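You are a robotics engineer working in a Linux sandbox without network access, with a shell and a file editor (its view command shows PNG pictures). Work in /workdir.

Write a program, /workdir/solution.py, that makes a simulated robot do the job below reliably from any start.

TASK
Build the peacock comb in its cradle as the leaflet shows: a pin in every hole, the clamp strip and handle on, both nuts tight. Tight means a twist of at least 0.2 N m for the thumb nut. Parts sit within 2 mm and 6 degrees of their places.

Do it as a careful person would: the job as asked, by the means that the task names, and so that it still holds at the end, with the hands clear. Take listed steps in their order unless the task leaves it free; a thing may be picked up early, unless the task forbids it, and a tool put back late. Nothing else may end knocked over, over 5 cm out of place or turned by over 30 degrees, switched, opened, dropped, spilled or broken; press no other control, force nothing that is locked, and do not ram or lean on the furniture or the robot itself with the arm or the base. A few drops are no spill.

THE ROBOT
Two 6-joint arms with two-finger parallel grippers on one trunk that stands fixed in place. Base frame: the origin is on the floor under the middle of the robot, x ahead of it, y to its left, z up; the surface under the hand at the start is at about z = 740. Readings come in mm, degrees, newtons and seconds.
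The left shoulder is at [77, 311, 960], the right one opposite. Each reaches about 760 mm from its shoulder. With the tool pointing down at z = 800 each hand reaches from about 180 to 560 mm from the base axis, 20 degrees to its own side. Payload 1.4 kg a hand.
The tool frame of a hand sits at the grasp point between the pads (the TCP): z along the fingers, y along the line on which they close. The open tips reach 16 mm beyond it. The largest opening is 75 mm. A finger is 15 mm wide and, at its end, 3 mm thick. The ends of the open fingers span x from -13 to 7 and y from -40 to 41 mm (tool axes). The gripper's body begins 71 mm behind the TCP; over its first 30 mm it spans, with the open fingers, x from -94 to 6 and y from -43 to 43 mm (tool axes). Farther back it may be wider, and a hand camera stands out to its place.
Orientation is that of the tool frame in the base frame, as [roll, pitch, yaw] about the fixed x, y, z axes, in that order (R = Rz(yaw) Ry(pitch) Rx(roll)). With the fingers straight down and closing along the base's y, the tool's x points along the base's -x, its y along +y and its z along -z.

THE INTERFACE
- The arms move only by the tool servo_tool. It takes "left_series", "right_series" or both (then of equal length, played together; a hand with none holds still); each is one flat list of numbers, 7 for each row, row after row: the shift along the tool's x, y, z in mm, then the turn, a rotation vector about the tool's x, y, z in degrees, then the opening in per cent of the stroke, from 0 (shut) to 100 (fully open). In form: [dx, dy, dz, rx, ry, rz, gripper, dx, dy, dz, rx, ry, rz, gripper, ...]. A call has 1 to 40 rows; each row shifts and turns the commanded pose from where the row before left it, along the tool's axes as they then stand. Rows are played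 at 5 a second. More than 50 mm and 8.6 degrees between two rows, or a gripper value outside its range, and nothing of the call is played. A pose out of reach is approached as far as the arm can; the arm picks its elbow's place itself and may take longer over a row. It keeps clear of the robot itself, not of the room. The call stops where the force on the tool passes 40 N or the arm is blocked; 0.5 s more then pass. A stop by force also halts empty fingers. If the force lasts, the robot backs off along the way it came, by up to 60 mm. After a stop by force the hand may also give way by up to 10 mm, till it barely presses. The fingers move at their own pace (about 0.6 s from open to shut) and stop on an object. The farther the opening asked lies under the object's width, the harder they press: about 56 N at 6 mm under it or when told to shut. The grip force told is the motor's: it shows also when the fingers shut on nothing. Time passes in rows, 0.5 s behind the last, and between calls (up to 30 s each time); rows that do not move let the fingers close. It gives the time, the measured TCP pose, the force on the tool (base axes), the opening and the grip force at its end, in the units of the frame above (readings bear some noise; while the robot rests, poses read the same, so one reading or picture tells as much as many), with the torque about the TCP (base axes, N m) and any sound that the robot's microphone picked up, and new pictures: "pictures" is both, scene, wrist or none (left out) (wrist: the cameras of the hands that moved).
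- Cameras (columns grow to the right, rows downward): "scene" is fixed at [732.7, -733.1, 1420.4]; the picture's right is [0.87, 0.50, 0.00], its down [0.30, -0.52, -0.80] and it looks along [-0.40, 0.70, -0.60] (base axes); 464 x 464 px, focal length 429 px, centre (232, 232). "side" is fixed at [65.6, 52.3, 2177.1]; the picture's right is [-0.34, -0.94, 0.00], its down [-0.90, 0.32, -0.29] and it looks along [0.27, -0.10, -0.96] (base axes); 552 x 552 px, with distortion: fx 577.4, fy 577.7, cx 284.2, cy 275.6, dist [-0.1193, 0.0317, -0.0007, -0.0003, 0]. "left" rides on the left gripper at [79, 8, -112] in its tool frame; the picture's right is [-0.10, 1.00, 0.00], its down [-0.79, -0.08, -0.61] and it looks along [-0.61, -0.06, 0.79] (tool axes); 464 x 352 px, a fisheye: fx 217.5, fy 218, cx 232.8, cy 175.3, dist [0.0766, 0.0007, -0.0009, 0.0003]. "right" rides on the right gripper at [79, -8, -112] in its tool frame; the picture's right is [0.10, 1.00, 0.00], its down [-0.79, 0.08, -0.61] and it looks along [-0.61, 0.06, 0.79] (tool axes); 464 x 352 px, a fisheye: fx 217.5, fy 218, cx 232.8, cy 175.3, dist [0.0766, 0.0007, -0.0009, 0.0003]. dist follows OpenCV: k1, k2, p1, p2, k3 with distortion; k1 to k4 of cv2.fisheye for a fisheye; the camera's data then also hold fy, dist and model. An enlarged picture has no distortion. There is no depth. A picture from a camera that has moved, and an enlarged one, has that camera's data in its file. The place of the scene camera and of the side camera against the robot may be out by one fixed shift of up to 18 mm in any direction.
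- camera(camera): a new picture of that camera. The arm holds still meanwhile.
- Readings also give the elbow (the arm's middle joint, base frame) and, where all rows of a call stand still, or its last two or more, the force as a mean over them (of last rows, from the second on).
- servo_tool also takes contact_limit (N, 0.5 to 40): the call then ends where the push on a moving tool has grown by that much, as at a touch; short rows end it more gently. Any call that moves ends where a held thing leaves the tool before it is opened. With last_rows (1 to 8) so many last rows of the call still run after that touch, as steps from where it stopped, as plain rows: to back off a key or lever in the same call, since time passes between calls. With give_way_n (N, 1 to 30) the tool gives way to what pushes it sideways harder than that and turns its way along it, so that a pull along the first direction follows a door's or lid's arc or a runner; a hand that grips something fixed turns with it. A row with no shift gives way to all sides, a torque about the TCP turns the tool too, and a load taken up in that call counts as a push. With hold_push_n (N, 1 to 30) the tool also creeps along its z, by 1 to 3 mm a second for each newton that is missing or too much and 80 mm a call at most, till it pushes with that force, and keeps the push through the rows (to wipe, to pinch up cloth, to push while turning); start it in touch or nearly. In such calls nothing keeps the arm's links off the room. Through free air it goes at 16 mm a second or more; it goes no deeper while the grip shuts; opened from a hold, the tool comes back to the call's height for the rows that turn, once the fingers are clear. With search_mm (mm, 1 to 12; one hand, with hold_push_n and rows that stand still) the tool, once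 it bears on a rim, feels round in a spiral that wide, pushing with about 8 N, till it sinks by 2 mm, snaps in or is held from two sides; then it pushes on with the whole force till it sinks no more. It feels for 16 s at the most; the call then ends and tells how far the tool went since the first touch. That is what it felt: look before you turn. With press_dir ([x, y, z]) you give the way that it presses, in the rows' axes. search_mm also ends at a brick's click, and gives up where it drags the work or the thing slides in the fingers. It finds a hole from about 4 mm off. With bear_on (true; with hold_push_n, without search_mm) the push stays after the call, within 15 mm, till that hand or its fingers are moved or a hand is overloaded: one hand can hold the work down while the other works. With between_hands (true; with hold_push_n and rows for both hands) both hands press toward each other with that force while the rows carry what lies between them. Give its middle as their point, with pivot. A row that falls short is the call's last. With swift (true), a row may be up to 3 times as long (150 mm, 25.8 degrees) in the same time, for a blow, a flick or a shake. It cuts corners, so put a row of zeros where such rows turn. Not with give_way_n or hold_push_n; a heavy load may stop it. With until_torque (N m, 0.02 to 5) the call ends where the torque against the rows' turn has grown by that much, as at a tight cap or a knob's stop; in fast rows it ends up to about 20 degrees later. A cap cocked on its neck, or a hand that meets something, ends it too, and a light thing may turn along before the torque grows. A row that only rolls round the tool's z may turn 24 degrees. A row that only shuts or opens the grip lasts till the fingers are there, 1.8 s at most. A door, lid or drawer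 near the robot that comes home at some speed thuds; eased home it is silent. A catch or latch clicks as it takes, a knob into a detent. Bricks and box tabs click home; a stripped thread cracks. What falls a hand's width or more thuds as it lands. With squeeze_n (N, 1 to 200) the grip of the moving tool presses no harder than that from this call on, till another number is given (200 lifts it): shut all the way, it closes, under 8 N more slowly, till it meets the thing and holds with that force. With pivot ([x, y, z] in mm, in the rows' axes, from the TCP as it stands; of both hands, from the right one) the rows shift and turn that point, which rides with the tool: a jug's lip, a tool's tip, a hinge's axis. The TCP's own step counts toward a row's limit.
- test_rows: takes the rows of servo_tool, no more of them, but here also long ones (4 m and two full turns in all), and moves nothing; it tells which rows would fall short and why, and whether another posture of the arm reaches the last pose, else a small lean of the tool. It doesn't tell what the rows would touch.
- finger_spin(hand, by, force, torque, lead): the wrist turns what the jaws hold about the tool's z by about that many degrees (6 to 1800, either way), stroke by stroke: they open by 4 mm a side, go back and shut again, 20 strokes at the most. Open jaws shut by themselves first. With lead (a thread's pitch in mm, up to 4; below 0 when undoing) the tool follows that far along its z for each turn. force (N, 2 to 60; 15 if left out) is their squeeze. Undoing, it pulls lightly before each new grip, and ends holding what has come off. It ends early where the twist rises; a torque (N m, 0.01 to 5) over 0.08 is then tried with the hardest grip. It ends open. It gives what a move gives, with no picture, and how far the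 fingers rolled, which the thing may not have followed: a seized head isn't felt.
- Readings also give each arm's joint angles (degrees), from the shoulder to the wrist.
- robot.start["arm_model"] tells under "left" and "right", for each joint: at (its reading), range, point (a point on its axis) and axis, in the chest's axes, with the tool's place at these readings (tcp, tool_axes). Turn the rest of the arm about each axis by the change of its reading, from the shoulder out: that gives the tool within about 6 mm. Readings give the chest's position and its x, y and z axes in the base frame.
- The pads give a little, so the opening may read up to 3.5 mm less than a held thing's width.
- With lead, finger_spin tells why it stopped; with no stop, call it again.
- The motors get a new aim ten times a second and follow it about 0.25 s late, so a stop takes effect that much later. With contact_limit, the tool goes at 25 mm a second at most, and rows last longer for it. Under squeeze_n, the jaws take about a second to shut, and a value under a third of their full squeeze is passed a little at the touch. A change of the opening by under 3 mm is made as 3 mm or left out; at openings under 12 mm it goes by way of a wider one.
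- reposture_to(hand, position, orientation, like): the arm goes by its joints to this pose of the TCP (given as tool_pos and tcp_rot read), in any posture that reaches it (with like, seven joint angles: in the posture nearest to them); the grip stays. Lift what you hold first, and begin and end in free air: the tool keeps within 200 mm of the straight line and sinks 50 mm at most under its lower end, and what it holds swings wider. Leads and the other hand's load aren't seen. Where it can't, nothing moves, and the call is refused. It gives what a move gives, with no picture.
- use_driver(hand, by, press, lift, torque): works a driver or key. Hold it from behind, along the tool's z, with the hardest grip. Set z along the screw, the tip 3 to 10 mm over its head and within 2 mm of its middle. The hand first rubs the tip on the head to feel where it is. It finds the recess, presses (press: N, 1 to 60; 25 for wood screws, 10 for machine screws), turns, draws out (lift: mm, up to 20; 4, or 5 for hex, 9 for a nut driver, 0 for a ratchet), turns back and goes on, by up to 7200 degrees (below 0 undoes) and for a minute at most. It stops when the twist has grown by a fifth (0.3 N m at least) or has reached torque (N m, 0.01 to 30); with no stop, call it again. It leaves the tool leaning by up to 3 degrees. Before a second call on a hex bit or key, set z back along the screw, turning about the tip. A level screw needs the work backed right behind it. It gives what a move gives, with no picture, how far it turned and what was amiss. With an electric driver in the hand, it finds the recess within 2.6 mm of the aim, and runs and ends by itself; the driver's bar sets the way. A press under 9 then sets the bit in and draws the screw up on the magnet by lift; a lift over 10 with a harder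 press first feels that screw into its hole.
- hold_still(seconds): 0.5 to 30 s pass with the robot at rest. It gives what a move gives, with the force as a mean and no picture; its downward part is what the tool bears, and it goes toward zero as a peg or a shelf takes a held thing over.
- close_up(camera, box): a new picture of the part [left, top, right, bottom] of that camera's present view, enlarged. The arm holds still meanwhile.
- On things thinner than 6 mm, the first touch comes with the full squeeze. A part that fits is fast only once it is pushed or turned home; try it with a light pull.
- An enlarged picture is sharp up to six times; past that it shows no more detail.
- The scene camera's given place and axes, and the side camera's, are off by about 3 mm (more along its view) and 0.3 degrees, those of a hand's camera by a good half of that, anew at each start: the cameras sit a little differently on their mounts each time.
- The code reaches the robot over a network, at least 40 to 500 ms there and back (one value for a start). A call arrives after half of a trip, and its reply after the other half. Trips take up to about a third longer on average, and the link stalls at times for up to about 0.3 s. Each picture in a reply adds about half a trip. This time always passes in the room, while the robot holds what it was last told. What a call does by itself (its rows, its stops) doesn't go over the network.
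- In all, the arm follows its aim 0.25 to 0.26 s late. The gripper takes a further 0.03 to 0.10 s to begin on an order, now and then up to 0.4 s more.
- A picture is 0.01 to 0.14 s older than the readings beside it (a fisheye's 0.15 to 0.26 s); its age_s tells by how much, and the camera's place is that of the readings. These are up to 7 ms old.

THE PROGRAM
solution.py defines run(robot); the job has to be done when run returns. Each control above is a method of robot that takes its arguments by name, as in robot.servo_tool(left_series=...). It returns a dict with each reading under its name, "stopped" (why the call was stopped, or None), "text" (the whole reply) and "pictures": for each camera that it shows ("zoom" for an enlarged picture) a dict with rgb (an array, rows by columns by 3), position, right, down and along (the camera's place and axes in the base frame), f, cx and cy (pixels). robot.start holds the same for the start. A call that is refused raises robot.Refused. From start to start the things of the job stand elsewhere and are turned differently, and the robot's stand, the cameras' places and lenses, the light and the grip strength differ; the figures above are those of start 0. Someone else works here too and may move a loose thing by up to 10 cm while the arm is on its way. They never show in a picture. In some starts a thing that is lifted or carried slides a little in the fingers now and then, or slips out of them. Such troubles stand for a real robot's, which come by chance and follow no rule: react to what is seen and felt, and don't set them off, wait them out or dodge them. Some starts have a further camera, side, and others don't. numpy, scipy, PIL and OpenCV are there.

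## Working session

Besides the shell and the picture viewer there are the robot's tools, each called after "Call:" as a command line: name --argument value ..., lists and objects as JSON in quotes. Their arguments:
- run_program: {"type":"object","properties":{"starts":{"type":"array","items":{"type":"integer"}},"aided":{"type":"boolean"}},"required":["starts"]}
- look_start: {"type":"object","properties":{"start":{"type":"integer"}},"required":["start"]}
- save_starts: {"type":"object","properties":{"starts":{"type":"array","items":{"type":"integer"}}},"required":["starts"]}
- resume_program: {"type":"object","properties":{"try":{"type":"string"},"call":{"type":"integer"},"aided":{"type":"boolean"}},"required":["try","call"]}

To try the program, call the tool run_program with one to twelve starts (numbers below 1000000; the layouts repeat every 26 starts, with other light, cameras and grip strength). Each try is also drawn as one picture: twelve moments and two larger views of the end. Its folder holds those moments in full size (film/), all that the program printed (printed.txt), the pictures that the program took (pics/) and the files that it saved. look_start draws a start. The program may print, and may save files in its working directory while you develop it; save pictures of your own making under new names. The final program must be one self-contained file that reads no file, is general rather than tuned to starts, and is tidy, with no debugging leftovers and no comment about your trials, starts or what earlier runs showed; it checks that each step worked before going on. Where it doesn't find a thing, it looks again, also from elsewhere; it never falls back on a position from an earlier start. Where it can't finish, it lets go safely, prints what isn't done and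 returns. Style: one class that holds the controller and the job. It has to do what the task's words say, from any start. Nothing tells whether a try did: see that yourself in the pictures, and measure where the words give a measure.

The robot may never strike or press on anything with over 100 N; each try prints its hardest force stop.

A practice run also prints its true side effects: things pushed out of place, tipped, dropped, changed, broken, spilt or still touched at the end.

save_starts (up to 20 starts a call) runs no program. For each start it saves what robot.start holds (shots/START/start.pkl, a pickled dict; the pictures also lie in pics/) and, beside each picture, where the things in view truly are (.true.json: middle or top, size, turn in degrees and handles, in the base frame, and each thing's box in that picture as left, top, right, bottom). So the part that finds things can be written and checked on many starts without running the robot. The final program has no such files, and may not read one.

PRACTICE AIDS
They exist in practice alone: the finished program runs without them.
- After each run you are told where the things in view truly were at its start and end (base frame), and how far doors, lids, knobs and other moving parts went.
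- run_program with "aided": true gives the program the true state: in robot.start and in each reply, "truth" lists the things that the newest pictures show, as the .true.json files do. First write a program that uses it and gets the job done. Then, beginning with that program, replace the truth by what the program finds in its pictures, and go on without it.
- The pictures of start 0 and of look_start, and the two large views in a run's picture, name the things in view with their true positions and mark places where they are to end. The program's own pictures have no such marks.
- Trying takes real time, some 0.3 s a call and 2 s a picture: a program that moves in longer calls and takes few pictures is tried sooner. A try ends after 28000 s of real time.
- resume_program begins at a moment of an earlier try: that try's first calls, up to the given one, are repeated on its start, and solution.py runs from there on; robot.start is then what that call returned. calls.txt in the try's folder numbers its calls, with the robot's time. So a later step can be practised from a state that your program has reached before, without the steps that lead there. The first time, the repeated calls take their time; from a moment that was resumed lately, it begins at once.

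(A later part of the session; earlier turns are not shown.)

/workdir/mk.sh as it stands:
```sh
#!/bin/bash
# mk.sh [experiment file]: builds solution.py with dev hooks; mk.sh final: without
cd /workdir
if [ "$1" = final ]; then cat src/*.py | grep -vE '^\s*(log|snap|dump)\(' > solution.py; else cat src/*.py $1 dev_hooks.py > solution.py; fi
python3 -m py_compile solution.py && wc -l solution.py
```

```bash
cd /workdir; python3 tmp/tight.py 10 044_start157 044_start81 044_start156 | cut -c1-200 | head -70
```

```text
== 044_start157
   S r z855.2 true 127 : 6 6 10 9 6 4 9 6 6 7 7 9 5 5 6 10
   S r z853.8 true 39 : 8 9 9 21 26
   S l z853.9 true 51 : 13 13 16 23 27 40 40
   S r z852.1 true 40 : 25 27 29 33 37 41
   S l z854.8 true 1 : 38 21 27 49
   S r z853.5 true 5 : 25 27 51
   S l z853.6 true 1 : 36 26 25 51
   S r z854.7 true 7 : 34 16 38 47
   U r z853.1 true -39 : -31 -34 -31 -27 -23
   U l z851.5 true -39 : -34 -32 -29 -18 -16
== 044_start81
   S r z852.8 true 127 : 0 0 7 5 7 7 3 7 8 8 6 8 12 5 12 10
   S r z853.0 true 57 : 6 11 10 14 16 14 18 19
   S l z855.0 true 53 : 16 24 18 24 34 36 36 17 36 52
   S r z852.0 true 25 : 25 31 37 43
   S l z851.8 true 1 : 21 33 56
   S r z853.3 true 11 : 43 43
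   S l z851.9 true 1 : 19 23 59
   S r z854.9 true 3 : 18 41 42
   U r z854.1 true -26 : -14 -44 -39 -48 -30
   U l z854.3 true -20 : -19 -23 -42 -36 -30
== 044_start156
   S r z854.2 true 126 : 6 1 6 7 2 5 7 3 6 5 2 4 6 8 12 8
   S r z853.8 true 54 : 9 11 8 12 15 15 21
   S l z853.2 true 53 : 16 12 14 25 28 40 45
   S r z855.0 true 33 : 13 23 31 34 37 44
   S l z854.2 true 4 : 29 13 48 49
   S r z855.0 true 6 : 17 29 48
   S l z854.0 true 1 : 30 14 30 52
   S r z854.0 true 9 : 27 14 48 52
   U r z853.8 true -38 : -36 -35 -29 -31 -32
   U l z854.1 true -37 : -43 -26 -21 -26 -19
```

```bash
cd /workdir; mkdir -p old/src_044; cp src/*.py old/src_044/; ./mk.sh final; python3 -m pyflakes solution.py 2>&1 | head; grep -nE "log\(|snap\(|dump\(|truth|open\(|pickle" solution.py; sed -n 1,330p solution.py
```

```text
1539 solution.py
python3.13: No module named pyflakes
413:    brass = np.log((profile[..., 1] + 6) / (profile[..., 2] + 6)) + np.maximum(0, profile[..., 1] - 225) / 40
526:    r, g, b = np.moveaxis(np.log(sample(view.smooth, pixels) + 6), 2, 0)
"""Builds the peacock comb: eight pins, the clamp strip, the handle and two thumb nuts.

The arms' readings are too coarse for this, so the hand cameras are used as the measure: shapes of
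the kit are fitted to the edges in their pictures. All poses are 4 x 4 matrices in mm. The kit frame
has its origin on the floor under the middle of the comb bar, y along the bar and z up.
"""
from contextlib import suppress
from functools import lru_cache
from itertools import product
from types import SimpleNamespace

import cv2
import numpy as np
from scipy.spatial import ConvexHull
from scipy.spatial.distance import cdist
from scipy.spatial.transform import Rotation

X, Y, Z = np.eye(3)
DEG = np.pi / 180


# ---------------------------------------------------------------- poses

def unit(v):
    return v / (np.linalg.norm(v, axis=-1, keepdims=True) + 1e-12)


def frame(p=(0, 0, 0), R=None):
    T = np.eye(4)
    T[:3, 3] = p
    if R is not None:
        T[:3, :3] = R
    return T


def spin(vector):
    """Rotation matrix of a rotation vector in degrees."""
    return Rotation.from_rotvec(np.asarray(vector, float) * DEG).as_matrix()


def turn_of(R):
    """Rotation vector, in degrees, of a rotation matrix."""
    return Rotation.from_matrix(R).as_rotvec() / DEG


def inv(T):
    return frame(-T[:3, :3].T @ T[:3, 3], T[:3, :3].T)


def at(T, points):
    return np.asarray(points, float) @ T[:3, :3].T + T[:3, 3]


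def nudge(step, pivot):
    """The motion that turns by step[3:] about the pivot and shifts by step[:3]."""
    R = spin(step[3:])
    return frame(pivot + step[:3] - R @ pivot, R)


def between(A, B, pivot):
    """The step that takes pose A to pose B, about the pivot."""
    D = B @ inv(A)
    return np.r_[at(D, pivot) - pivot, turn_of(D[:3, :3])]


def lean(heading, pitch):
    """Tool axes with the fingers pitched from straight down toward the heading."""
    return spin(Z * heading) @ spin(-Y * pitch) @ np.diag([-1.0, 1.0, -1.0])


def spread(shift, turn, axes=np.eye(3)):
    """Covariance of a step with these deviations along and about the given axes."""
    A = np.kron(np.eye(2), axes)
    return A @ np.diag(np.r_[np.broadcast_to(shift, 3), np.broadcast_to(turn, 3)] ** 2) @ A.T


# ---------------------------------------------------------------- shapes

UNKNOWN, MAPLE, PLY, TABLE, WALNUT, HOLE, RED, BRASS, STEEL, ROBOT = range(10)
SHADE = np.array([0, 1, 1, -1, -1, -1, -1, 0, 0, -1])


def solid(points, material, flank=None):
    """A convex solid: its face planes with their materials, and its edges cut into short pieces."""
    points = np.asarray(points, float)
    hull = ConvexHull(points)
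    pieces = []
    for i, (corners, others) in enumerate(zip(hull.simplices, hull.neighbors)):
        for k, j in enumerate(others):
            m, n = hull.equations[i, :3], hull.equations[j, :3]
            if i < j and m @ n < 0.9999:
                a, b = points[np.delete(corners, k)]
                cuts = np.linspace(a, b, int(np.linalg.norm(b - a) / 6) + 2)
                pieces += [(p, q, m, n) for p, q in zip(cuts, cuts[1:])]
    middle = (points.min(0) + points.max(0)) / 2
    planes = np.unique(hull.equations.round(5), axis=0)
    return SimpleNamespace(planes=planes, edges=np.array(pieces), points=points,
                           middle=middle, radius=np.linalg.norm(points - middle, axis=1).max(),
                           materials=np.where(planes[:, 2] > 0.9, material, flank or material))


def block(xs, ys, zs, material, flank=None):
    return solid([(x, y, z) for x in xs for y in ys for z in zs], material, flank)


def turned(profile, material, place=(0, 0, 0), axes=np.eye(3), sides=24):
    """A convex solid of revolution from (radius, height) pairs."""
    angles = np.arange(sides) * 2 * np.pi / sides
    grow = 2 / (1 + np.cos(np.pi / sides))
    points = [(grow * r * np.cos(a), grow * r * np.sin(a), z) for r, z in profile for a in angles]
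    return solid(at(frame(place, axes), points), material)


def shape(solids):
    edges, points = np.concatenate([s.edges for s in solids]), np.concatenate([s.points for s in solids])
    return SimpleNamespace(solids=solids, edges=edges, points=points, marks=np.unique(np.r_[points, edges[:, 0]], axis=0),
                           low=points.min(0), high=points.max(0))


def clearance(body, T, scene, least=20.0):
    """The least distance from a shape to the (shape, pose) pairs, if under the given one."""
    for other, S in scene:
        M = inv(S) @ T
        for a, b, motion in ((body, other, M), (other, body, inv(M))):
            marks = at(motion, a.marks)
            marks = marks[((marks > b.low - 20) & (marks < b.high + 20)).all(1)]
            for s in b.solids if len(marks) else ():
                least = min(least, (marks @ s.planes[:, :3].T + s.planes[:, 3]).max(1).min())
    return least


def cast(origin, rays, scene):
    """Distance, material and face normal where each ray first meets the (shape, pose) pairs."""
    reach = np.full(len(rays), np.inf)
    material = np.zeros(len(rays), int)
    normal = np.zeros((len(rays), 3))
    for body, T in scene:
        o, d = at(inv(T), origin), rays @ T[:3, :3]
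        for s in body.solids:
            c = s.middle - o
            near = np.flatnonzero(c @ c - (d @ c) ** 2 < s.radius ** 2)
            if not len(near):
                continue
            slope = d[near] @ s.planes[:, :3].T + 1e-12
            t = -(s.planes[:, :3] @ o + s.planes[:, 3]) / slope
            entries = np.where(slope < 0, t, -np.inf)
            enter = entries.max(1)
            hit = (enter < np.where(slope > 0, t, np.inf).min(1)) & (enter > 0) & (enter < reach[near])
            reach[near[hit]] = enter[hit]
            face = entries[hit].argmax(1)
            material[near[hit]] = s.materials[face]
            normal[near[hit]] = s.planes[face, :3] @ T[:3, :3].T
    return reach, material, normal


# ---------------------------------------------------------------- the kit's measures

TABLE_TOP, BOARD_TOP, BAR_TOP, STUD_TOP = 740.0, 753.0, 808.8, 846.3
SKID_TOP, RACK_TOP = 761.0, 807.0
BOARD_X, BOARD_Y, TABLE_EDGE = (-180.0, 119.6), (-410.0, 410.0), -240.0
IN_FRONT = (480.0, 0.0, 0.0)
SIDES = {'left': 1, 'right': -1}
NEAR_ROW = [(-11.0, y) for y in (77.0, 33.0, -11.0, -55.0)]
FAR_ROW = [(11.0, y) for y in (-77.0, -33.0, 11.0, 55.0)]
RACK_X, RACK_Y = 20.0, (200.0, 242.0, 284.0, 326.0)
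STUD_Y = 108.0
PIN_HEAD, PIN_SHANK = 12.0, 50.0
STRIP_THICK, FOOT_THICK, NUT_HIGH, NUT_WIDE = 8.0, 3.0, 15.0, 26.0
GRIP_HEIGHT = 34.0
STRIP_SEAT = BAR_TOP + PIN_HEAD
HANDLE_SEAT = STRIP_SEAT + STRIP_THICK
NUT_SEAT = HANDLE_SEAT + FOOT_THICK
THREAD_TOP, THREAD_PITCH = 838.0, 1.0
NUT_CLEAR = 38.0
NUT_STEP = 8
SIGHT_PLAY = 0.6
SNUG, TIGHT = 0.12, 0.33
LAY_BYS = [(-105, y) for y in range(-270, 271, 90)] + [(-55, -280), (-55, 280)]
LOOKOUTS = [((-190, 190, 1000), -8, 16), ((-70, 300, 1000), -20, 22), ((-200, 90, 930), 10, 10), ((-150, 400, 950), -30, 16)]


def bore(radius, x, y, z):
    return turned([(radius, -0.02), (radius, 0.02)], HOLE, (x, y, z), sides=16)


def kit_shape():
    solids = [block(BOARD_X, BOARD_Y, (TABLE_TOP, BOARD_TOP), PLY, TABLE),
              block((-21, 21), (-125, 125), (795, BAR_TOP), MAPLE)]
    for s in (1, -1):
        solids += [block((-30, 30), (94 * s, 136 * s), (BOARD_TOP, 795), WALNUT),
                   block((-30, 30), (125.5 * s, 136 * s), (795, 803.7), WALNUT),
                   block((-30, -21.5), (94 * s, 125.5 * s), (795, 803.7), WALNUT),
                   block((21.5, 30), (94 * s, 125.5 * s), (795, 803.7), WALNUT),
                   block((8, 32), (175 * s, 351 * s), (793, RACK_TOP), WALNUT),
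                   block((8, 32), (175 * s, 185 * s), (BOARD_TOP, 793), WALNUT),
                   block((8, 32), (341 * s, 351 * s), (BOARD_TOP, 793), WALNUT),
                   block((-120, -90), (200 + 66 * s, 200 + 74 * s), (BOARD_TOP, SKID_TOP), MAPLE),
                   turned([(3, BAR_TOP), (3, 841.5), (1, STUD_TOP)], STEEL, (0, STUD_Y * s, 0), sides=16)]
    return shape(solids)


def finger_solids(gap, sections):
    """Both fingers between cross-sections, each given as its z, its front and back x and its thickness at these."""
    def corners(side, z, front, back, *thickness):
        return [(x, side * (y + gap / 2), z) for x, thick in zip((front, back), thickness) for y in (0, thick)]
    return [solid([c for section in part for c in corners(side, *section)], ROBOT) for side in (1, -1) for part in sections]


FINGER_END = [(16.1, 5.2, -6.5, 1.1, 1.1), (12, 7.3, -9.7, 1.8, 1.8), (-14.1, 7.3, -30.3, 6.33, 2)]
FINGER_ROOT = [FINGER_END[-1], (-66, 7.3, -71.3, 28, 2)]
FINGER_WAIST = [(-14.1, 7.3, -32, 6.33, 6), (-38, 7.3, -58, 16, 13)]
FINGER_HEEL = [FINGER_WAIST[-1], (-52, 7.3, -96, 22, 20), (-68, 7.3, -96, 25, 23)]


@lru_cache(maxsize=None)
def hand_shape(gap):
    """The fingers, the gripper's body, the wrist and the camera, in the tool frame."""
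    return shape(finger_solids(gap, (FINGER_END, FINGER_WAIST, FINGER_HEEL))
                 + [block((-98, 6), (-48, 48), (-101, -66), ROBOT), block((-78, -10), (-34, 34), (-200, -101), ROBOT),
                    block((6, 93), (-22, 22), (-132, -97), ROBOT)])


KIT = kit_shape()
COMB = shape(KIT.solids[1:])
DESK = shape([block((TABLE_EDGE, 500), (-700, 700), (700, TABLE_TOP), TABLE)])
PIN = shape([turned([(6, 0), (6, PIN_HEAD - 0.7), (5.3, PIN_HEAD)], BRASS),
             turned([(0.25, -PIN_SHANK), (1, 4 - PIN_SHANK), (1, 0)], STEEL, sides=12)])
STRIP = shape([block((-19, 19), (-125, 125), (0, STRIP_THICK), WALNUT)]
              + [bore(3.75, 0, STUD_Y * s, STRIP_THICK) for s in (1, -1)])
HANDLE = shape([block((-11, 11), (63 * s, 121 * s), (0, FOOT_THICK), BRASS) for s in (1, -1)]
               + [block((-11, 11), (63 * s, 66 * s), (FOOT_THICK, 44), BRASS) for s in (1, -1)]
               + [turned([(7, -63), (10, -35), (10.7, 0), (10, 35), (7, 63)], RED, (0, 0, GRIP_HEIGHT), spin(X * 90))]
               + [bore(3.5, 0, STUD_Y * s, FOOT_THICK) for s in (1, -1)])
NUT = shape([turned([(12.8, 5), (12.8, NUT_HIGH - 1), (12.2, NUT_HIGH)], BRASS, sides=32), turned([(7.5, 0), (7.5, 5)], BRASS),
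             bore(3.1, 0, 0, NUT_HIGH)])


def ground(points):
    x, y = points[..., 0], points[..., 1]
    return np.where((x > BOARD_X[0]) & (x < BOARD_X[1]) & (np.abs(y) < BOARD_Y[1]), BOARD_TOP, TABLE_TOP)


def lies_low(T):
    """Tells whether a part lies on the ground rather than in a rack or on the comb."""
    return T[2, 3] < RACK_TOP - 10


def grip(point, pad, heading, pitch, roll=0.0):
    """The tool's pose against a thing when the pad point (tool frame) lies at its point."""
    R = spin(Y * roll) @ lean(heading, pitch)
    return frame(point - R @ np.asarray(pad, float), R)


def way_out(T):
    """The way up between the jaws of a tool at this pose."""
    return unit(Z - T[2, 1] * T[:3, 1])


def tilted(*tilts):
    """Turns of a part, from pairs of a tilt and the number of directions in which it is wanted."""
    return [spin(Z * a) @ spin(Y * tilt) for tilt, count in tilts for a in np.arange(count) * 360 / count]


def lying(kind, R, place):
    """The pose of a part, turned so, with its middle over a place and its lowest point level with it."""
    return frame(place - np.r_[(R @ kind.middle)[:2], (kind.body.points @ R[2]).min()], R)


# What is known of each kind of part.
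#   material, middle, size: the patch that shows best
#   rests, lifts: how it may be found lying, and how high over the ground
#   shifts, stray: places along its length to be tried, and how far a guess may be out in place and turn
#   weight, width, opening, turns: its weight in N, the jaws on it and round it, and the turns that leave it the same
#   grips, spare_grips: holds with their costs, for putting it in place and for laying it down anew
#   lays, leeway: how to lay it down (the best way first), and tilts from which it falls that way
#   entry, leads: its height when it meets the comb, and the points that meet it
STUDS = np.array([(0, STUD_Y * s, 0) for s in (1, -1)])
ENDWISE, ALL_ROUND = tilted((0, 2)), tilted((0, 24))
PAD = np.array([1, 0, 11.5])
PINS = SimpleNamespace(
    name='pin', body=PIN, material=BRASS, middle=Z * 6, size=(13, 13),
    rests=tilted((84, 24), (180, 1)), lifts=(0,), shifts=(0,), stray=(3.7, 10),
    weight=0.13, width=12, opening=26, turns=ALL_ROUND, round=True, entry=BAR_TOP + PIN_SHANK, leads=np.array([-Z * PIN_SHANK]),
    grips=[(((p - 36) / 12) ** 2, grip(Z * 7.5, (1.5, 0, 12), 0, p)) for p in range(24, 61, 6)]
    + [(1 + (p - 48) / 12, grip(Z * 8.8, (-1.2, 0, 13), 0, p)) for p in range(48, 67, 6)],
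    spare_grips=[(0, grip(Z * 6.5, (-1, 0, 12.5), 0, p)) for p in range(-165, 181, 15)],
    lays=(tilted((84, 12)),), leeway=(0, 15, -15, 30, -30))
STRIPS = SimpleNamespace(
    name='clamp strip', body=STRIP, material=WALNUT, middle=Z * 4, size=(246, 38),
    rests=tilted((0, 1), (15, 2)), lifts=(0, 4, 8), shifts=range(-72, 73, 18), stray=((6, 6, 1.5), (1.5, 1.5, 3)),
    weight=0.7, width=38, opening=54, turns=ENDWISE, round=False, entry=STUD_TOP, leads=STUDS,
    grips=[(((p - 24) / 12) ** 2 + (y / 20) ** 2 + (d - 9) / 2, grip((0, y, 4), (0, 0, d), -90, p))
           for p in range(12, 49, 6) for y in (0, 15, 30) for d in (9, 13, 15)],
    spare_grips=[((y / 20) ** 2 + (d - 9) / 2, grip((0, y, 4), (0, 0, d), -90, p))
                 for p in range(-12, 49, 12) for y in (-40, 0, 40) for d in (9, 13, 15)],
    lays=([spin(Z * a) for a in (-15, 0, 15)],), leeway=(0,))
HANDLES = SimpleNamespace(
    name='handle', body=HANDLE, material=RED, middle=Z * GRIP_HEIGHT, size=(124, 20),
    rests=tilted((0, 1), (25, 2), (65, 2), (90, 2), (115, 2)), lifts=(0,), shifts=range(-36, 37, 18), stray=(6, (3, 10, 3)),
    weight=1.25, width=20, opening=38, turns=ENDWISE, round=False, entry=STUD_TOP, leads=STUDS,
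    grips=[(((p - 24) / 12) ** 2 + (y / 20) ** 2 + (r / 20) ** 2, grip((0, y, GRIP_HEIGHT), (0, 0, 6), -90, p, r))
           for p in range(12, 49, 6) for y in (0, 15) for r in (-30, -15, 0, 15, 30)]
    + [(2 + (d - 6) / 5 + ((p - 15) / 20) ** 2, grip(Z * GRIP_HEIGHT, (0, 0, d), -90, p, side * r))
       for p in (0, 15, 30) for side in (1, -1) for r in range(45, 90, 7) for d in (6, 11)],
    spare_grips=[((d - 6) / 4 + (p / 30) ** 2, grip(Z * GRIP_HEIGHT, (0, 0, d), -90, p, r))
                 for p in (-12, 0, 15, 30) for r in range(-140, 141, 10) for d in (6, 11)],
    lays=([spin(Z * a) for a in (-30, 0, 30)], tilted((90, 2))), leeway=(0, 6, -6, 12, -12))
NUTS = SimpleNamespace(
    name='thumb nut', body=NUT, material=BRASS, middle=Z * 9, size=(24, 24),
    rests=tilted((0, 1), (25, 6), (50, 10), (90, 12), (135, 6), (180, 1)), lifts=(0,), shifts=(0,), stray=(3.7, 10),
    weight=0.42, width=25.6, opening=42, turns=ALL_ROUND, round=True, entry=STUD_TOP, leads=np.zeros((1, 3)),
    grips=[(((p - 22) / 12) ** 2, grip(Z * 10, PAD, 0, p)) for p in range(16, 66, 6)],
    spare_grips=[(d / 2, grip(Z * 10, PAD + Z * d, 0, p)) for p in range(-176, 180, 8) for d in (0, 2.5)],
    lays=(tilted((0, 1)), tilted((45, 4)), tilted((90, 4))), leeway=(0, 8, -8, 16, -16, 24, -24))
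# ---------------------------------------------------------------- pictures

def make_view(picture):
    """A picture with its lens; its pose is the camera's as read, in the base frame."""
    axes = np.array([picture['right'], picture['down'], picture['along']], float).T
    rgb = np.asarray(picture['rgb'])[:, :, :3].astype(np.float32)
    return SimpleNamespace(
        rgb=rgb, smooth=cv2.GaussianBlur(rgb, (0, 0), 0.6), maps={},
        pose=frame(picture['position'], Rotation.from_matrix(axes).as_matrix()),
        f=np.array([picture['f'], picture.get('fy', picture['f'])], float),
        centre=np.array([picture['cx'], picture['cy']], float) - 0.5,
        lens=picture.get('model'), dist=picture.get('dist'), size=np.array(rgb.shape[1::-1]), faith=150, hidden=[])


def project(view, points):
    """Pixels of points; those behind the camera land far outside the picture."""
```

```bash
cd /workdir; sed -n 330,760p solution.py
```

```text
    """Pixels of points; those behind the camera land far outside the picture."""
    x, y, z = np.moveaxis((points - view.pose[:3, 3]) @ view.pose[:3, :3], -1, 0)
    r = np.hypot(x, y) + 1e-9
    if view.lens == 'fisheye':
        k = view.dist
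        t = np.arctan2(r, z)
        seen = t < 1.0
        scale = t * (1 + t * t * (k[0] + t * t * (k[1] + t * t * (k[2] + t * t * k[3])))) / r
        x, y = x * scale, y * scale
    else:
        seen = z > r * (0.8 if view.lens else 0.2)
        z = np.where(seen, z, 1e9)
        x, y = x / z, y / z
        if view.lens:
            k1, k2, p1, p2, k3 = view.dist
            s = x * x + y * y
            scale = 1 + s * (k1 + s * (k2 + s * k3))
            x, y = (x * scale + 2 * p1 * x * y + p2 * (s + 2 * x * x),
                    y * scale + 2 * p2 * x * y + p1 * (s + 2 * y * y))
    return np.where(seen[..., None], np.stack([x, y], -1) * view.f + view.centre, -1e4)


def inside(view, pixels, margin=2):
    return ((pixels > margin) & (pixels < view.size - 1 - margin)).all(-1)


def sample(image, pixels):
    """Interpolated picture values at an array of pixels (rows by columns by 2)."""
    return cv2.remap(image, pixels.astype(np.float32), None, cv2.INTER_LINEAR, borderMode=cv2.BORDER_REPLICATE)


def outline(view, body, T, others=(), spacing=3.0):
    """Points on the edges of a shape that should show in the view, with the kind of each edge."""
    eye = view.pose[:3, 3]
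    a, b, m, n = np.moveaxis(body.edges, 1, 0)
    to_eye = at(inv(T), eye) - a
    front_m, front_n = (m * to_eye).sum(1) > 0, (n * to_eye).sum(1) > 0
    keep = (front_m != front_n) | (front_m & ((m * n).sum(1) < 0.5))
    a, b = at(T, a[keep]), at(T, b[keep])
    ua, ub = project(view, a), project(view, b)
    keep = (inside(view, ua) | inside(view, ub)) & (np.minimum(ua, ub) > -9e3).all(1)
    a, b, length = a[keep], b[keep], np.linalg.norm(ub - ua, axis=1)[keep] + 1e-9
    marks = np.arange(spacing / 2, length.sum(), spacing)
    k = np.searchsorted(np.cumsum(length), marks)
    points = b[k] + (a[k] - b[k]) * ((np.cumsum(length)[k] - marks) / length[k])[:, None]
    along = unit(b[k] - a[k])
    rays = unit(points - eye)
    across = unit(np.cross(rays, along))
    aside = across * 1.0 / view.f[0]
    reach, material, normal = cast(eye, unit(np.r_[rays - aside, rays + aside, rays]), [(body, T), *others])
    material, normal = material.reshape(3, -1)[:2], normal.reshape(3, -1, 3)
    visible = reach[2 * len(rays):] > np.linalg.norm(points - eye, axis=1) - 0.5
    same = material[0] == material[1]
    fold = (normal[0] * normal[1]).sum(1) < 0.7
    sign = (SHADE[material[1]] - SHADE[material[0]]) // 2 * (SHADE[material].prod(0) != 0)
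    weight = np.where(sign != 0, 1.0, np.where(same, 0.4, 0.7))
    keep = visible & (~same | fold) & inside(view, project(view, points))
    return SimpleNamespace(points=points[keep], along=along[keep], across=across[keep], sign=sign[keep],
                           weight=weight[keep], material=material.T[keep])


def normals(view, points, along, across):
    """Pixels of edge points, and the picture's direction across each edge."""
    u = project(view, points)
    t = unit(project(view, points + along * 0.1) - u)
    n = np.stack([-t[..., 1], t[..., 0]], -1)
    side = ((project(view, points + across * 0.1) - u) * n).sum(-1, keepdims=True)
    return u, n * np.sign(side)


def edge_candidates(view, line, u, n, reach, count=4):
    """The strongest steps in the picture across each edge point: offsets in pixels, and strengths."""
    offsets = np.arange(-reach - 2, reach + 2.5, 1.0)
    t = np.stack([-n[:, 1], n[:, 0]], 1)
    pixels = u[:, None] + n[:, None] * offsets[:, None]
    profile = sum(sample(view.smooth, pixels + t[:, None] * s) for s in (-1, 0, 1)) / 3
    step = (profile[:, 2:] - profile[:, :-2]) / 2
    slope = np.where(line.sign[:, None] != 0, step.mean(2) * line.sign[:, None], np.sqrt((step ** 2).mean(2)))
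    slope = np.maximum(slope, 0) * inside(view, pixels[:, 1:-1], 1)
    before, here, after = slope[:, :-2], slope[:, 1:-1], slope[:, 2:]
    contrast = here / (profile[:, 2:-2].mean(2) + 15)
    strength = np.where((here >= before) & (here > after), contrast ** 2 / (contrast ** 2 + 0.06 ** 2), 0)
    place = offsets[2:-2] + (after - before) / (2 * np.maximum(2 * here - before - after, 1e-6))
    brass = np.log((profile[..., 1] + 6) / (profile[..., 2] + 6)) + np.maximum(0, profile[..., 1] - 225) / 40
    toward = np.diff((line.material == BRASS).astype(int))
    strength *= np.where(toward != 0, 0.55 + 0.45 * np.tanh(toward * (brass[:, 4:] - brass[:, :-4]) / 0.1 - 0.5), 1)
    best = np.argsort(-strength * (1 + 0.1 * contrast), axis=1)[:, :count]
    return np.take_along_axis(np.clip(place, -99, 99), best, 1), np.take_along_axis(strength, best, 1)


def fit(views, body, T, cov, pivot=None, others=(), spacing=3.0, passes=(10, 4, 2), guess=None, starts=24):
    """Moves a shape from pose T, within the covariance, onto the edges in the views.

    The result has the pose, its covariance, and the share of the expected edges that was found:
    of all, and of those that fix the shape in its least supported direction.
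    """
    pivot = T[:3, 3].copy() if pivot is None else pivot
    prior, T = T, T if guess is None else guess
    stiffness = np.linalg.inv(cov + np.eye(6) * 1e-8)
    random = np.random.default_rng(0)
    result = SimpleNamespace(pose=T, cov=cov, found=0.0, weakest=0.0, count=0, support=0.0)
    for index, reach in enumerate(passes):
        rows = []
        base = between(prior, T, pivot)
        moved = pivot + base[:3]
        for view in views:
            line = outline(view, body, T, [*others, *view.hidden], spacing)
            if len(line.points):
                u, n = normals(view, line.points, line.along, line.across)
                slide = np.stack([((project(view, line.points + e * 0.05) - u) * n).sum(1) / 0.05 for e in (X, Y, Z)], 1)
                rows.append((np.c_[slide, np.cross(line.points - moved, slide) * DEG], line.weight,
                             line.weight * min(1.0, view.faith / len(u)), *edge_candidates(view, line, u, n, reach)))
        if not rows:
            return result
        J, weight, trust, place, strength = (np.concatenate(c) for c in zip(*rows))
        steps = np.zeros((1, 6))
        if index == 0:
            tries = random.multivariate_normal(np.zeros(6), cov, starts)
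            size = np.sqrt(((tries @ J.T) ** 2).mean(1, keepdims=True))
            steps = np.r_[steps, tries * np.minimum(1, 0.5 * reach / (size + 1e-9))]
        for width in np.geomspace(max(0.3 * reach, 0.8), max(0.1 * reach, 0.6), 8):
            miss = place - (steps @ J.T)[:, :, None]
            match = strength * np.exp(-0.5 * (miss / width) ** 2)
            pull = trust[:, None] * match / (match.sum(2, keepdims=True) + 0.25) / width ** 2
            H = np.einsum('mn,ni,nj->mij', pull.sum(2), J, J, optimize=True) + stiffness
            steps = np.linalg.solve(H, ((pull * place).sum(2) @ J - stiffness @ base)[:, :, None])[:, :, 0]
        total = steps + base
        score = np.log1p(match.sum(2) / 0.25) @ trust - 0.5 * ((total @ stiffness) * total).sum(1)
        best = score.argmax()
        T = nudge(steps[best], moved) @ T
        hits = match[best].max(1)
        expected, met = ((J[:, :3].T * w) @ J[:, :3] + 1e-6 * np.eye(3) for w in (weight, weight * hits))
        result = SimpleNamespace(pose=T, cov=np.linalg.inv(H[best]), found=hits @ weight / weight.sum(), count=len(J),
                                 weakest=np.linalg.eigvals(np.linalg.solve(expected, met)).real.min(), support=hits @ weight)
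    return result


def edge_maps(view, blur):
    """How near each pixel is to a step of brightness (12 directions) or of colour (12 more)."""
    if blur not in view.maps:
        level = cv2.GaussianBlur(view.rgb.mean(2), (0, 0), 1.5) + 15
        gx, gy = (cv2.Sobel(view.smooth, cv2.CV_32F, *d) / 8 / level[:, :, None] for d in ((1, 0), (0, 1)))
        steps = [gx * np.cos(a) + gy * np.sin(a) for a in np.arange(12) * np.pi / 6]
        full = np.sqrt((gx ** 2 + gy ** 2).mean(2))
        maps = []
        for step in [np.maximum(s.mean(2), 0) for s in steps] + [np.sqrt((s ** 2).mean(2)) for s in steps]:
            strength = (step ** 2 / (step ** 2 + 0.08 ** 2) * (step > 0.88 * full)).astype(np.float32)
            near = cv2.GaussianBlur(cv2.dilate(strength, np.ones((blur | 1,) * 2, np.uint8)), (0, 0), blur / 2)
            maps.append(near - 0.7 * cv2.blur(near, (8 * blur + 1,) * 2))
        view.maps[blur] = np.array(maps)
    return view.maps[blur]


def rate(view, line, motions, blur):
    """How well an outline lies on the picture's edges after each of many rigid motions."""
    scores = []
    for M in np.array_split(motions, len(motions) * len(line.points) // 200000 + 1):
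        R = M[:, :3, :3].transpose(0, 2, 1)
        u, n = normals(view, line.points @ R + M[:, None, :3, 3], line.along @ R, line.across @ R)
        angle = np.arctan2(n[..., 1], n[..., 0]) + np.pi * (line.sign < 0)
        kind = np.round(angle / (np.pi / 6)).astype(int) % 12 + 12 * (line.sign == 0)
        seen = inside(view, u)
        column, row = np.moveaxis(np.round(u).astype(int) * seen[..., None], -1, 0)
        scores.append((edge_maps(view, blur)[kind, row, column] * seen) @ line.weight)
    return np.concatenate(scores)


def search(views, body, T, cov, pivot, others=(), spacing=6.0, count=3000, blurs=(6, 4, 3), keep=4):
    """The few best poses of a shape within a wide covariance, by trying many."""
    random = np.random.default_rng(0)
    lines = [outline(v, body, T, [*others, *v.hidden], spacing) for v in views]
    steps = random.multivariate_normal(np.zeros(6), cov, count)
    for index, blur in enumerate(blurs):
        if index:
            parents = np.repeat(steps[:count // 100], 30, 0)
            steps = np.r_[steps[:count // 100], parents + random.multivariate_normal(np.zeros(6), cov, len(parents)) * 0.35 ** index]
        motions = np.tile(np.eye(4), (len(steps), 1, 1))
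        motions[:, :3, :3] = spin(steps[:, 3:])
        motions[:, :3, 3] = pivot + steps[:, :3] - motions[:, :3, :3] @ pivot
        order = np.argsort(-sum(rate(v, line, motions, blur) for v, line in zip(views, lines)))
        steps, motions = steps[order], motions[order]
    return [M @ T for M in motions[:keep]]


# Shares of a shape's edges that count as a sighting where it is expected, anywhere, and beyond doubt.
BARELY_SEEN, WELL_SEEN, CLEARLY_SEEN = 0.16, 0.25, 0.33
CELL = 3.0
FLOOR_PLAN = np.moveaxis(np.mgrid[-237:150:CELL, -540:540:CELL], 0, -1)


def tints(view, scene):
    """A picture laid flat on the work surface: where it is bare as far as known, and where a part's colour shows there."""
    points = np.dstack([FLOOR_PLAN, cv2.blur(ground(FLOOR_PLAN), (5, 5)) + 8])
    eye, pixels = view.pose[:3, 3], project(view, points)
    _, material, normal = cast(eye, unit(points - eye).reshape(-1, 3), [*scene, *view.hidden])
    material = np.where(normal[:, 2] > 0.9, material, UNKNOWN).reshape(points.shape[:2]) * inside(view, pixels)
    r, g, b = np.moveaxis(np.log(sample(view.smooth, pixels) + 6), 2, 0)
    colour = np.dstack([g - b, r - g, (r + g) / 2])
    odd, bare = np.zeros(colour.shape), np.zeros(material.shape)
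    for zone in (PLY, TABLE):
        mask = cv2.erode((material == zone).astype(np.uint8), np.ones((2, 2))).astype(float)
        usual = (colour * mask[..., None]).sum((0, 1)) / (mask.sum() + 1e-9)
        for size in (0.5, 0.35, 0.25):
            plain = mask / (1 + (np.linalg.norm((colour - usual) * (3, 3, 1), axis=2) / size) ** 4)
            usual = cv2.GaussianBlur(colour * plain[..., None], (0, 0), 12) / (cv2.GaussianBlur(plain, (0, 0), 12)[..., None] + 1e-9)
        odd += (colour - usual) * mask[..., None]
        bare += mask
    yellow, red, light = np.moveaxis(odd, 2, 0)
    shares = {BRASS: np.maximum((yellow - 0.1) / 0.35, (light - 0.15) / 0.2 * (red < 0)),
              RED: (red - yellow - 0.15) / 0.4, WALNUT: (-light - 0.2) / 0.3 * (yellow < 0.1)}
    return points, bare, {material: np.clip(share, 0, 1) for material, share in shares.items()}


def spots(view, scene, kind, count):
    """The likeliest places of a kind of part in a picture: score, the camera, a point on the ray and a heading."""
    points, bare, shares = tints(view, scene)
    length, width = kind.size
    n = int(length / CELL / 2) + 4
    cells = np.moveaxis(np.mgrid[-n:n + 1, -n:n + 1], 0, -1) * CELL
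    headings = [0] if kind.round else range(0, 180, 4)
    scores = []
    for heading in headings:
        x, y = np.moveaxis(cells @ spin(Z * heading)[:2, :2], -1, 0)
        beyond = np.hypot(x, np.maximum(np.abs(y) - (length - width) / 2, 0)) - width / 2
        core, seen, rim = (cv2.filter2D(image, -1, mask / mask.sum(), borderType=cv2.BORDER_CONSTANT) for image, mask in (
            (shares[kind.material], beyond < 0), (bare, beyond < 0), (shares[kind.material], (beyond > 5) & (beyond < 11))))
        scores.append(core / (0.25 + 0.75 * seen) - rim)
    best, heading, result = np.max(scores, 0), np.argmax(scores, 0), []
    for _ in range(count):
        k = np.unravel_index(best.argmax(), best.shape)
        result.append(SimpleNamespace(score=best[k], eye=view.pose[:3, 3], point=points[k], heading=headings[heading[k]]))
        best[np.linalg.norm(points - points[k], axis=2) < 10 + length / 2] = 0
    return result


def distinct(places):
    """The likely spots from the best down, each place once."""
    kept = []
    for spot in sorted(places, key=lambda spot: -spot.score):
        if spot.score > 0.3 and all(np.linalg.norm(spot.point - other.point) > 14 for other in kept):
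            kept.append(spot)
    return kept[:7]


def rest_poses(kind, spot):
    """The ways in which a part may lie with its patch on a spot's ray."""
    poses, ray = [], spot.point - spot.eye
    for R, lift in product(spin(Z * spot.heading) @ kind.rests, kind.lifts):
        level = ground(spot.point) + lift
        middle = spot.eye + ray * (at(lying(kind, R, Z * level), kind.middle)[2] - spot.eye[2]) / ray[2]
        poses.append(lying(kind, R, np.r_[middle[:2], level]))
    return poses


def fit_part(views, kind, T, cov, others, pivot=None, passes=(30, 10, 4), guess=None):
    """Fits a part. A round one has no turn about its axis; a long one is judged by its ends where two views allow."""
    if kind.round:
        flat = np.eye(6)
        flat[3:, 3:] -= np.outer(T[:3, 2], T[:3, 2])
        cov = flat @ cov @ flat
    seen = fit(views, kind.body, T, cov, at(T, kind.middle) if pivot is None else pivot, others, 4, passes, guess)
    seen.merit = seen.found if kind.round or len(views) < 2 else seen.weakest
    return seen


def fit_any(views, kind, poses, others):
    """The best fit of a resting part from several rough poses; its merit falls if it seems to float."""
    def attempt(T, passes, guess=None):
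        seen = fit_part(views, kind, T, spread(*kind.stray, T[:3, :3]), others, passes=passes, guess=guess)
        afloat = max(0, abs(clearance(kind.body, seen.pose, others)) - 1) * lies_low(T)
        seen.merit *= (0.92 + 0.08 * seen.pose[2, 2]) / (1 + (afloat / 4) ** 2)
        return seen
    rough = sorted(((attempt(T, (30, 10)), T) for T in poses), key=lambda pair: -pair[0].merit)
    return max((attempt(T, (10, 4, 4), seen.pose) for seen, T in rough[:8]), key=lambda seen: seen.merit)


# ---------------------------------------------------------------- the arm's chain

JOINTS = [0, 1, 3, 4, 5, 6]
STROKE = 75.0


def read_pose(reply, name):
    return frame(reply[name + '_tool_pos'], Rotation.from_euler('xyz', reply[name + '_tcp_rot'], degrees=True).as_matrix())


def make_chain(model, chest):
    return SimpleNamespace(
        zero=np.array(model['at'])[JOINTS], limits=np.array(model['range'])[JOINTS],
        points=np.array(model['point'])[JOINTS] + chest, axes=unit(np.array(model['axis'])[JOINTS]),
        tool=frame(np.array(model['tcp']) + chest, Rotation.from_matrix(np.array(model['tool_axes']).T).as_matrix()))


def forward(chain, q):
    """Tool pose, its step for one degree of each joint, and the points on the joints' axes."""
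    T, points, axes = np.eye(4), [], []
    for R, point, axis in zip(spin(chain.axes * (q - chain.zero)[:, None]), chain.points, chain.axes):
        points.append(at(T, point))
        axes.append(T[:3, :3] @ axis)
        T = T @ frame(point - R @ point, R)
    T = T @ chain.tool
    return T, np.r_[np.cross(axes, T[:3, 3] - np.array(points)).T * DEG, np.array(axes).T], np.array(points)


def inverse(chain, goal, q, margin=0.0):
    """Joint angles for a tool pose, from a guess; and by how much they miss it."""
    weight = np.array([1, 1, 1, 4, 4, 4.0])
    low, high = chain.limits[:, 0] + margin, chain.limits[:, 1] - margin
    low[2] = max(low[2], 5 * margin)
    last = np.inf
    for _ in range(40):
        T, J, _ = forward(chain, q)
        miss = between(T, goal, T[:3, 3]) * weight
        if abs(np.linalg.norm(miss) - last) < 0.01 or np.linalg.norm(miss) < 0.01:
            break
        last = np.linalg.norm(miss)
        J = J * weight[:, None]
        q = np.clip(q + np.linalg.solve(J.T @ J + (0.01 + 1.5e-4 * last ** 2) * np.eye(6), J.T @ miss), low, high)
    return q, np.linalg.norm(miss)


def swing(start, end, arch=0.0):
    """Postures on the joints' own way, eased at both ends and arched upward by the shoulder."""
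    count = int((np.abs(end - start).max() + 2 * arch) / 3.5) + 3
    return [start + (end - start) * (1 - np.cos(a)) / 2 - np.eye(6)[1] * arch * np.sin(a) for a in np.linspace(0, np.pi, count + 1)[1:]]


def skeleton(chain, q):
    """Points along the arm's links, the hand and its camera."""
    T, _, points = forward(chain, q)
    joints = np.r_[points[1:4], at(T, [(-44, 0, -200), (-44, 0, -100), (0, 0, 0), (90, 0, -112)])]
    return np.linspace(joints[:-1], joints[1:], 6, axis=1).reshape(-1, 3)


def trunk_room(chain, q):
    """How much nearer the arm may come to the trunk's beam and mast; the wrist needs more room than the hand."""
    x, y, z = skeleton(chain, q)[6:].T
    beam = np.hypot(np.maximum(x - 110, 0), np.maximum(z - 900, 0)) - np.repeat([110, 110, 100, 80, 80], 6)
    return min(beam.min(), np.hypot(x, y).min() - 175)


def torques(chain, q):
    """Roughly what gravity puts on each joint, in N m."""
    T, J, points = forward(chain, q)
    places = [points[0], points[1:3].mean(0), points[2:4].mean(0), points[4], points[5], at(T, (-44, 0, -90))]
    weights = np.outer([0, 1.2, 1.3, 0.45, 0.4, 0.7], -9.81e-3 * Z)
    return np.array([np.cross(places[j:] - points[j], weights[j:]).sum(0) @ J[3:, j] for j in range(6)])


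# What the readings miss is learnt as seven blocks of six numbers: the joints' zero errors, their sag,
# their play and their scale errors, then a step of the base, one of the tool and a passing rest.
ERROR_START = np.r_[np.zeros(12), -0.16, -0.05, -0.03, 0, -0.05, -0.03, np.zeros(24)]
PASSING = np.array([0.5, 0.5, 0.5, 0.12, 0.12, 0.12])
ERROR_SPREAD = np.r_[[2.5] * 6, 0.1, 0.15, 0.15, 0.6, 0.6, 0.6, [0.04] * 6, [0.4] * 6,
                     9, 9, 3, 0.3, 0.3, 0.8, 2, 2, 2, 0.3, 0.3, 0.3, PASSING]
MID_POSTURE = np.array([0, 40, 85, 40, 90, 0])
PLAY = 0.3

# The lag of a joint behind its command: a bias, its growth with load, the friction band, and a
# passing part for either direction.
DRAG_START = np.array([[0, 0, band, 0, 0] for band in (0.26, 0.88, 0.46, 0.44, 0.34, 0.39)], float)
DRAG_SPREAD = np.array([0.2, 0.03, 0.15, 0.12, 0.12])
SCATTER = np.array([0.1, 0.15, 0.25, 0.27, 0.15, 0.13])
LEAST_STEP = np.array([0.06, 0.2, 0.2, 0.35, 0.25, 0.25])

# Degrees by which each joint gives under one N m.
GIVE = np.array([0.72, 0.72, 0.72, 5.7, 5.7, 5.7])


def true_pose(hand, q, slack):
    """The tool's pose in the kit frame at these readings, and its slopes by joints and by errors."""
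    zero, sag, play, scale, base, mount, rest = hand.error.reshape(7, 6)
    load, swing = torques(hand.chain, q), (q - MID_POSTURE) / 50
    T, J, _ = forward(hand.chain, q + zero + sag * load + play * slack + scale * swing)
    B = nudge(base, BAR_TOP * Z) @ hand.to_kit
    T = B @ T @ nudge(mount, np.zeros(3))
    J = np.kron(np.eye(2), B[:3, :3]) @ J
    lever = np.eye(6)
    lever[:3, 3:] = np.cross(np.eye(3), T[:3, 3] - BAR_TOP * Z).T * DEG
    slopes = np.c_[J, J * load, J * slack, J * swing, lever, np.kron(np.eye(2), T[:3, :3]), np.eye(6)]
    return nudge(rest, T[:3, 3]) @ T, J, slopes


def drag_terms(chain, q, sense):
    return np.c_[np.ones(6), torques(chain, q), sense, sense > 0, sense < 0]


def droop(hand, q):
    """How far the hand's load pulls each joint off its command."""
    return -GIVE * hand.load.kind.weight * forward(hand.chain, q)[1][2] / DEG / 1000 if hand.load else np.zeros(6)


def demands(T, points, across, up, turn, slide=-Z):
    """Weights on a step of the tool: the points may miss by so many mm, if they can still slide there."""
    rows = [np.c_[np.zeros((3, 3)), np.eye(3) / turn]]
    for point in np.atleast_2d(points):
        moves = np.c_[np.eye(3), np.cross(np.eye(3), point - T[:3, 3]).T * DEG]
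        rows += [(moves[:2] - np.outer(slide[:2] / slide[2], moves[2])) / across, moves[2:] / up]
    return np.concatenate(rows)


# ---------------------------------------------------------------- the controller and the job

class Unfinished(Exception):
    """A step that could not be done."""


class CombBuilder:

    def __init__(self, robot):
        self.robot = robot
        self.reply = robot.start
        racked = [(PINS, frame((RACK_X, y * side, RACK_TOP))) for side in (1, -1) for y in RACK_Y]
        self.things = [SimpleNamespace(kind=kind, pose=pose, last=None, guess=None, merit=0.0, misses=[], loose=True, idle=[])
                       for kind, pose in [(STRIPS, None), (HANDLES, None), (NUTS, None), (NUTS, None), *racked]]
        chest = np.array(robot.start['chest position'], float)
        self.hands = []
        for name, side in SIDES.items():
            chain = make_chain(robot.start['arm_model'][name], chest)
            read = read_pose(robot.start, name)
            eye = inv(read) @ make_view(robot.start['pictures'][name]).pose
            self.hands.append(SimpleNamespace(
                name=name, side=side, chain=chain, q=chain.zero, slack=np.zeros(6), aim=read, astray=False,
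                gap=STROKE, opening=100.0, to_kit=inv(frame(IN_FRONT)), load=None, grip=None, nut=None, view=None, eye=eye, eye_as_read=eye,
                troubles=[],
                error=ERROR_START.copy(), error_cov=np.diag(ERROR_SPREAD ** 2),
                drag=DRAG_START.copy(), drag_cov=np.tile(np.diag(DRAG_SPREAD ** 2), (6, 1, 1))))
        self.take_readings(robot.start)

    # ------------------------------------------------------------ readings
```

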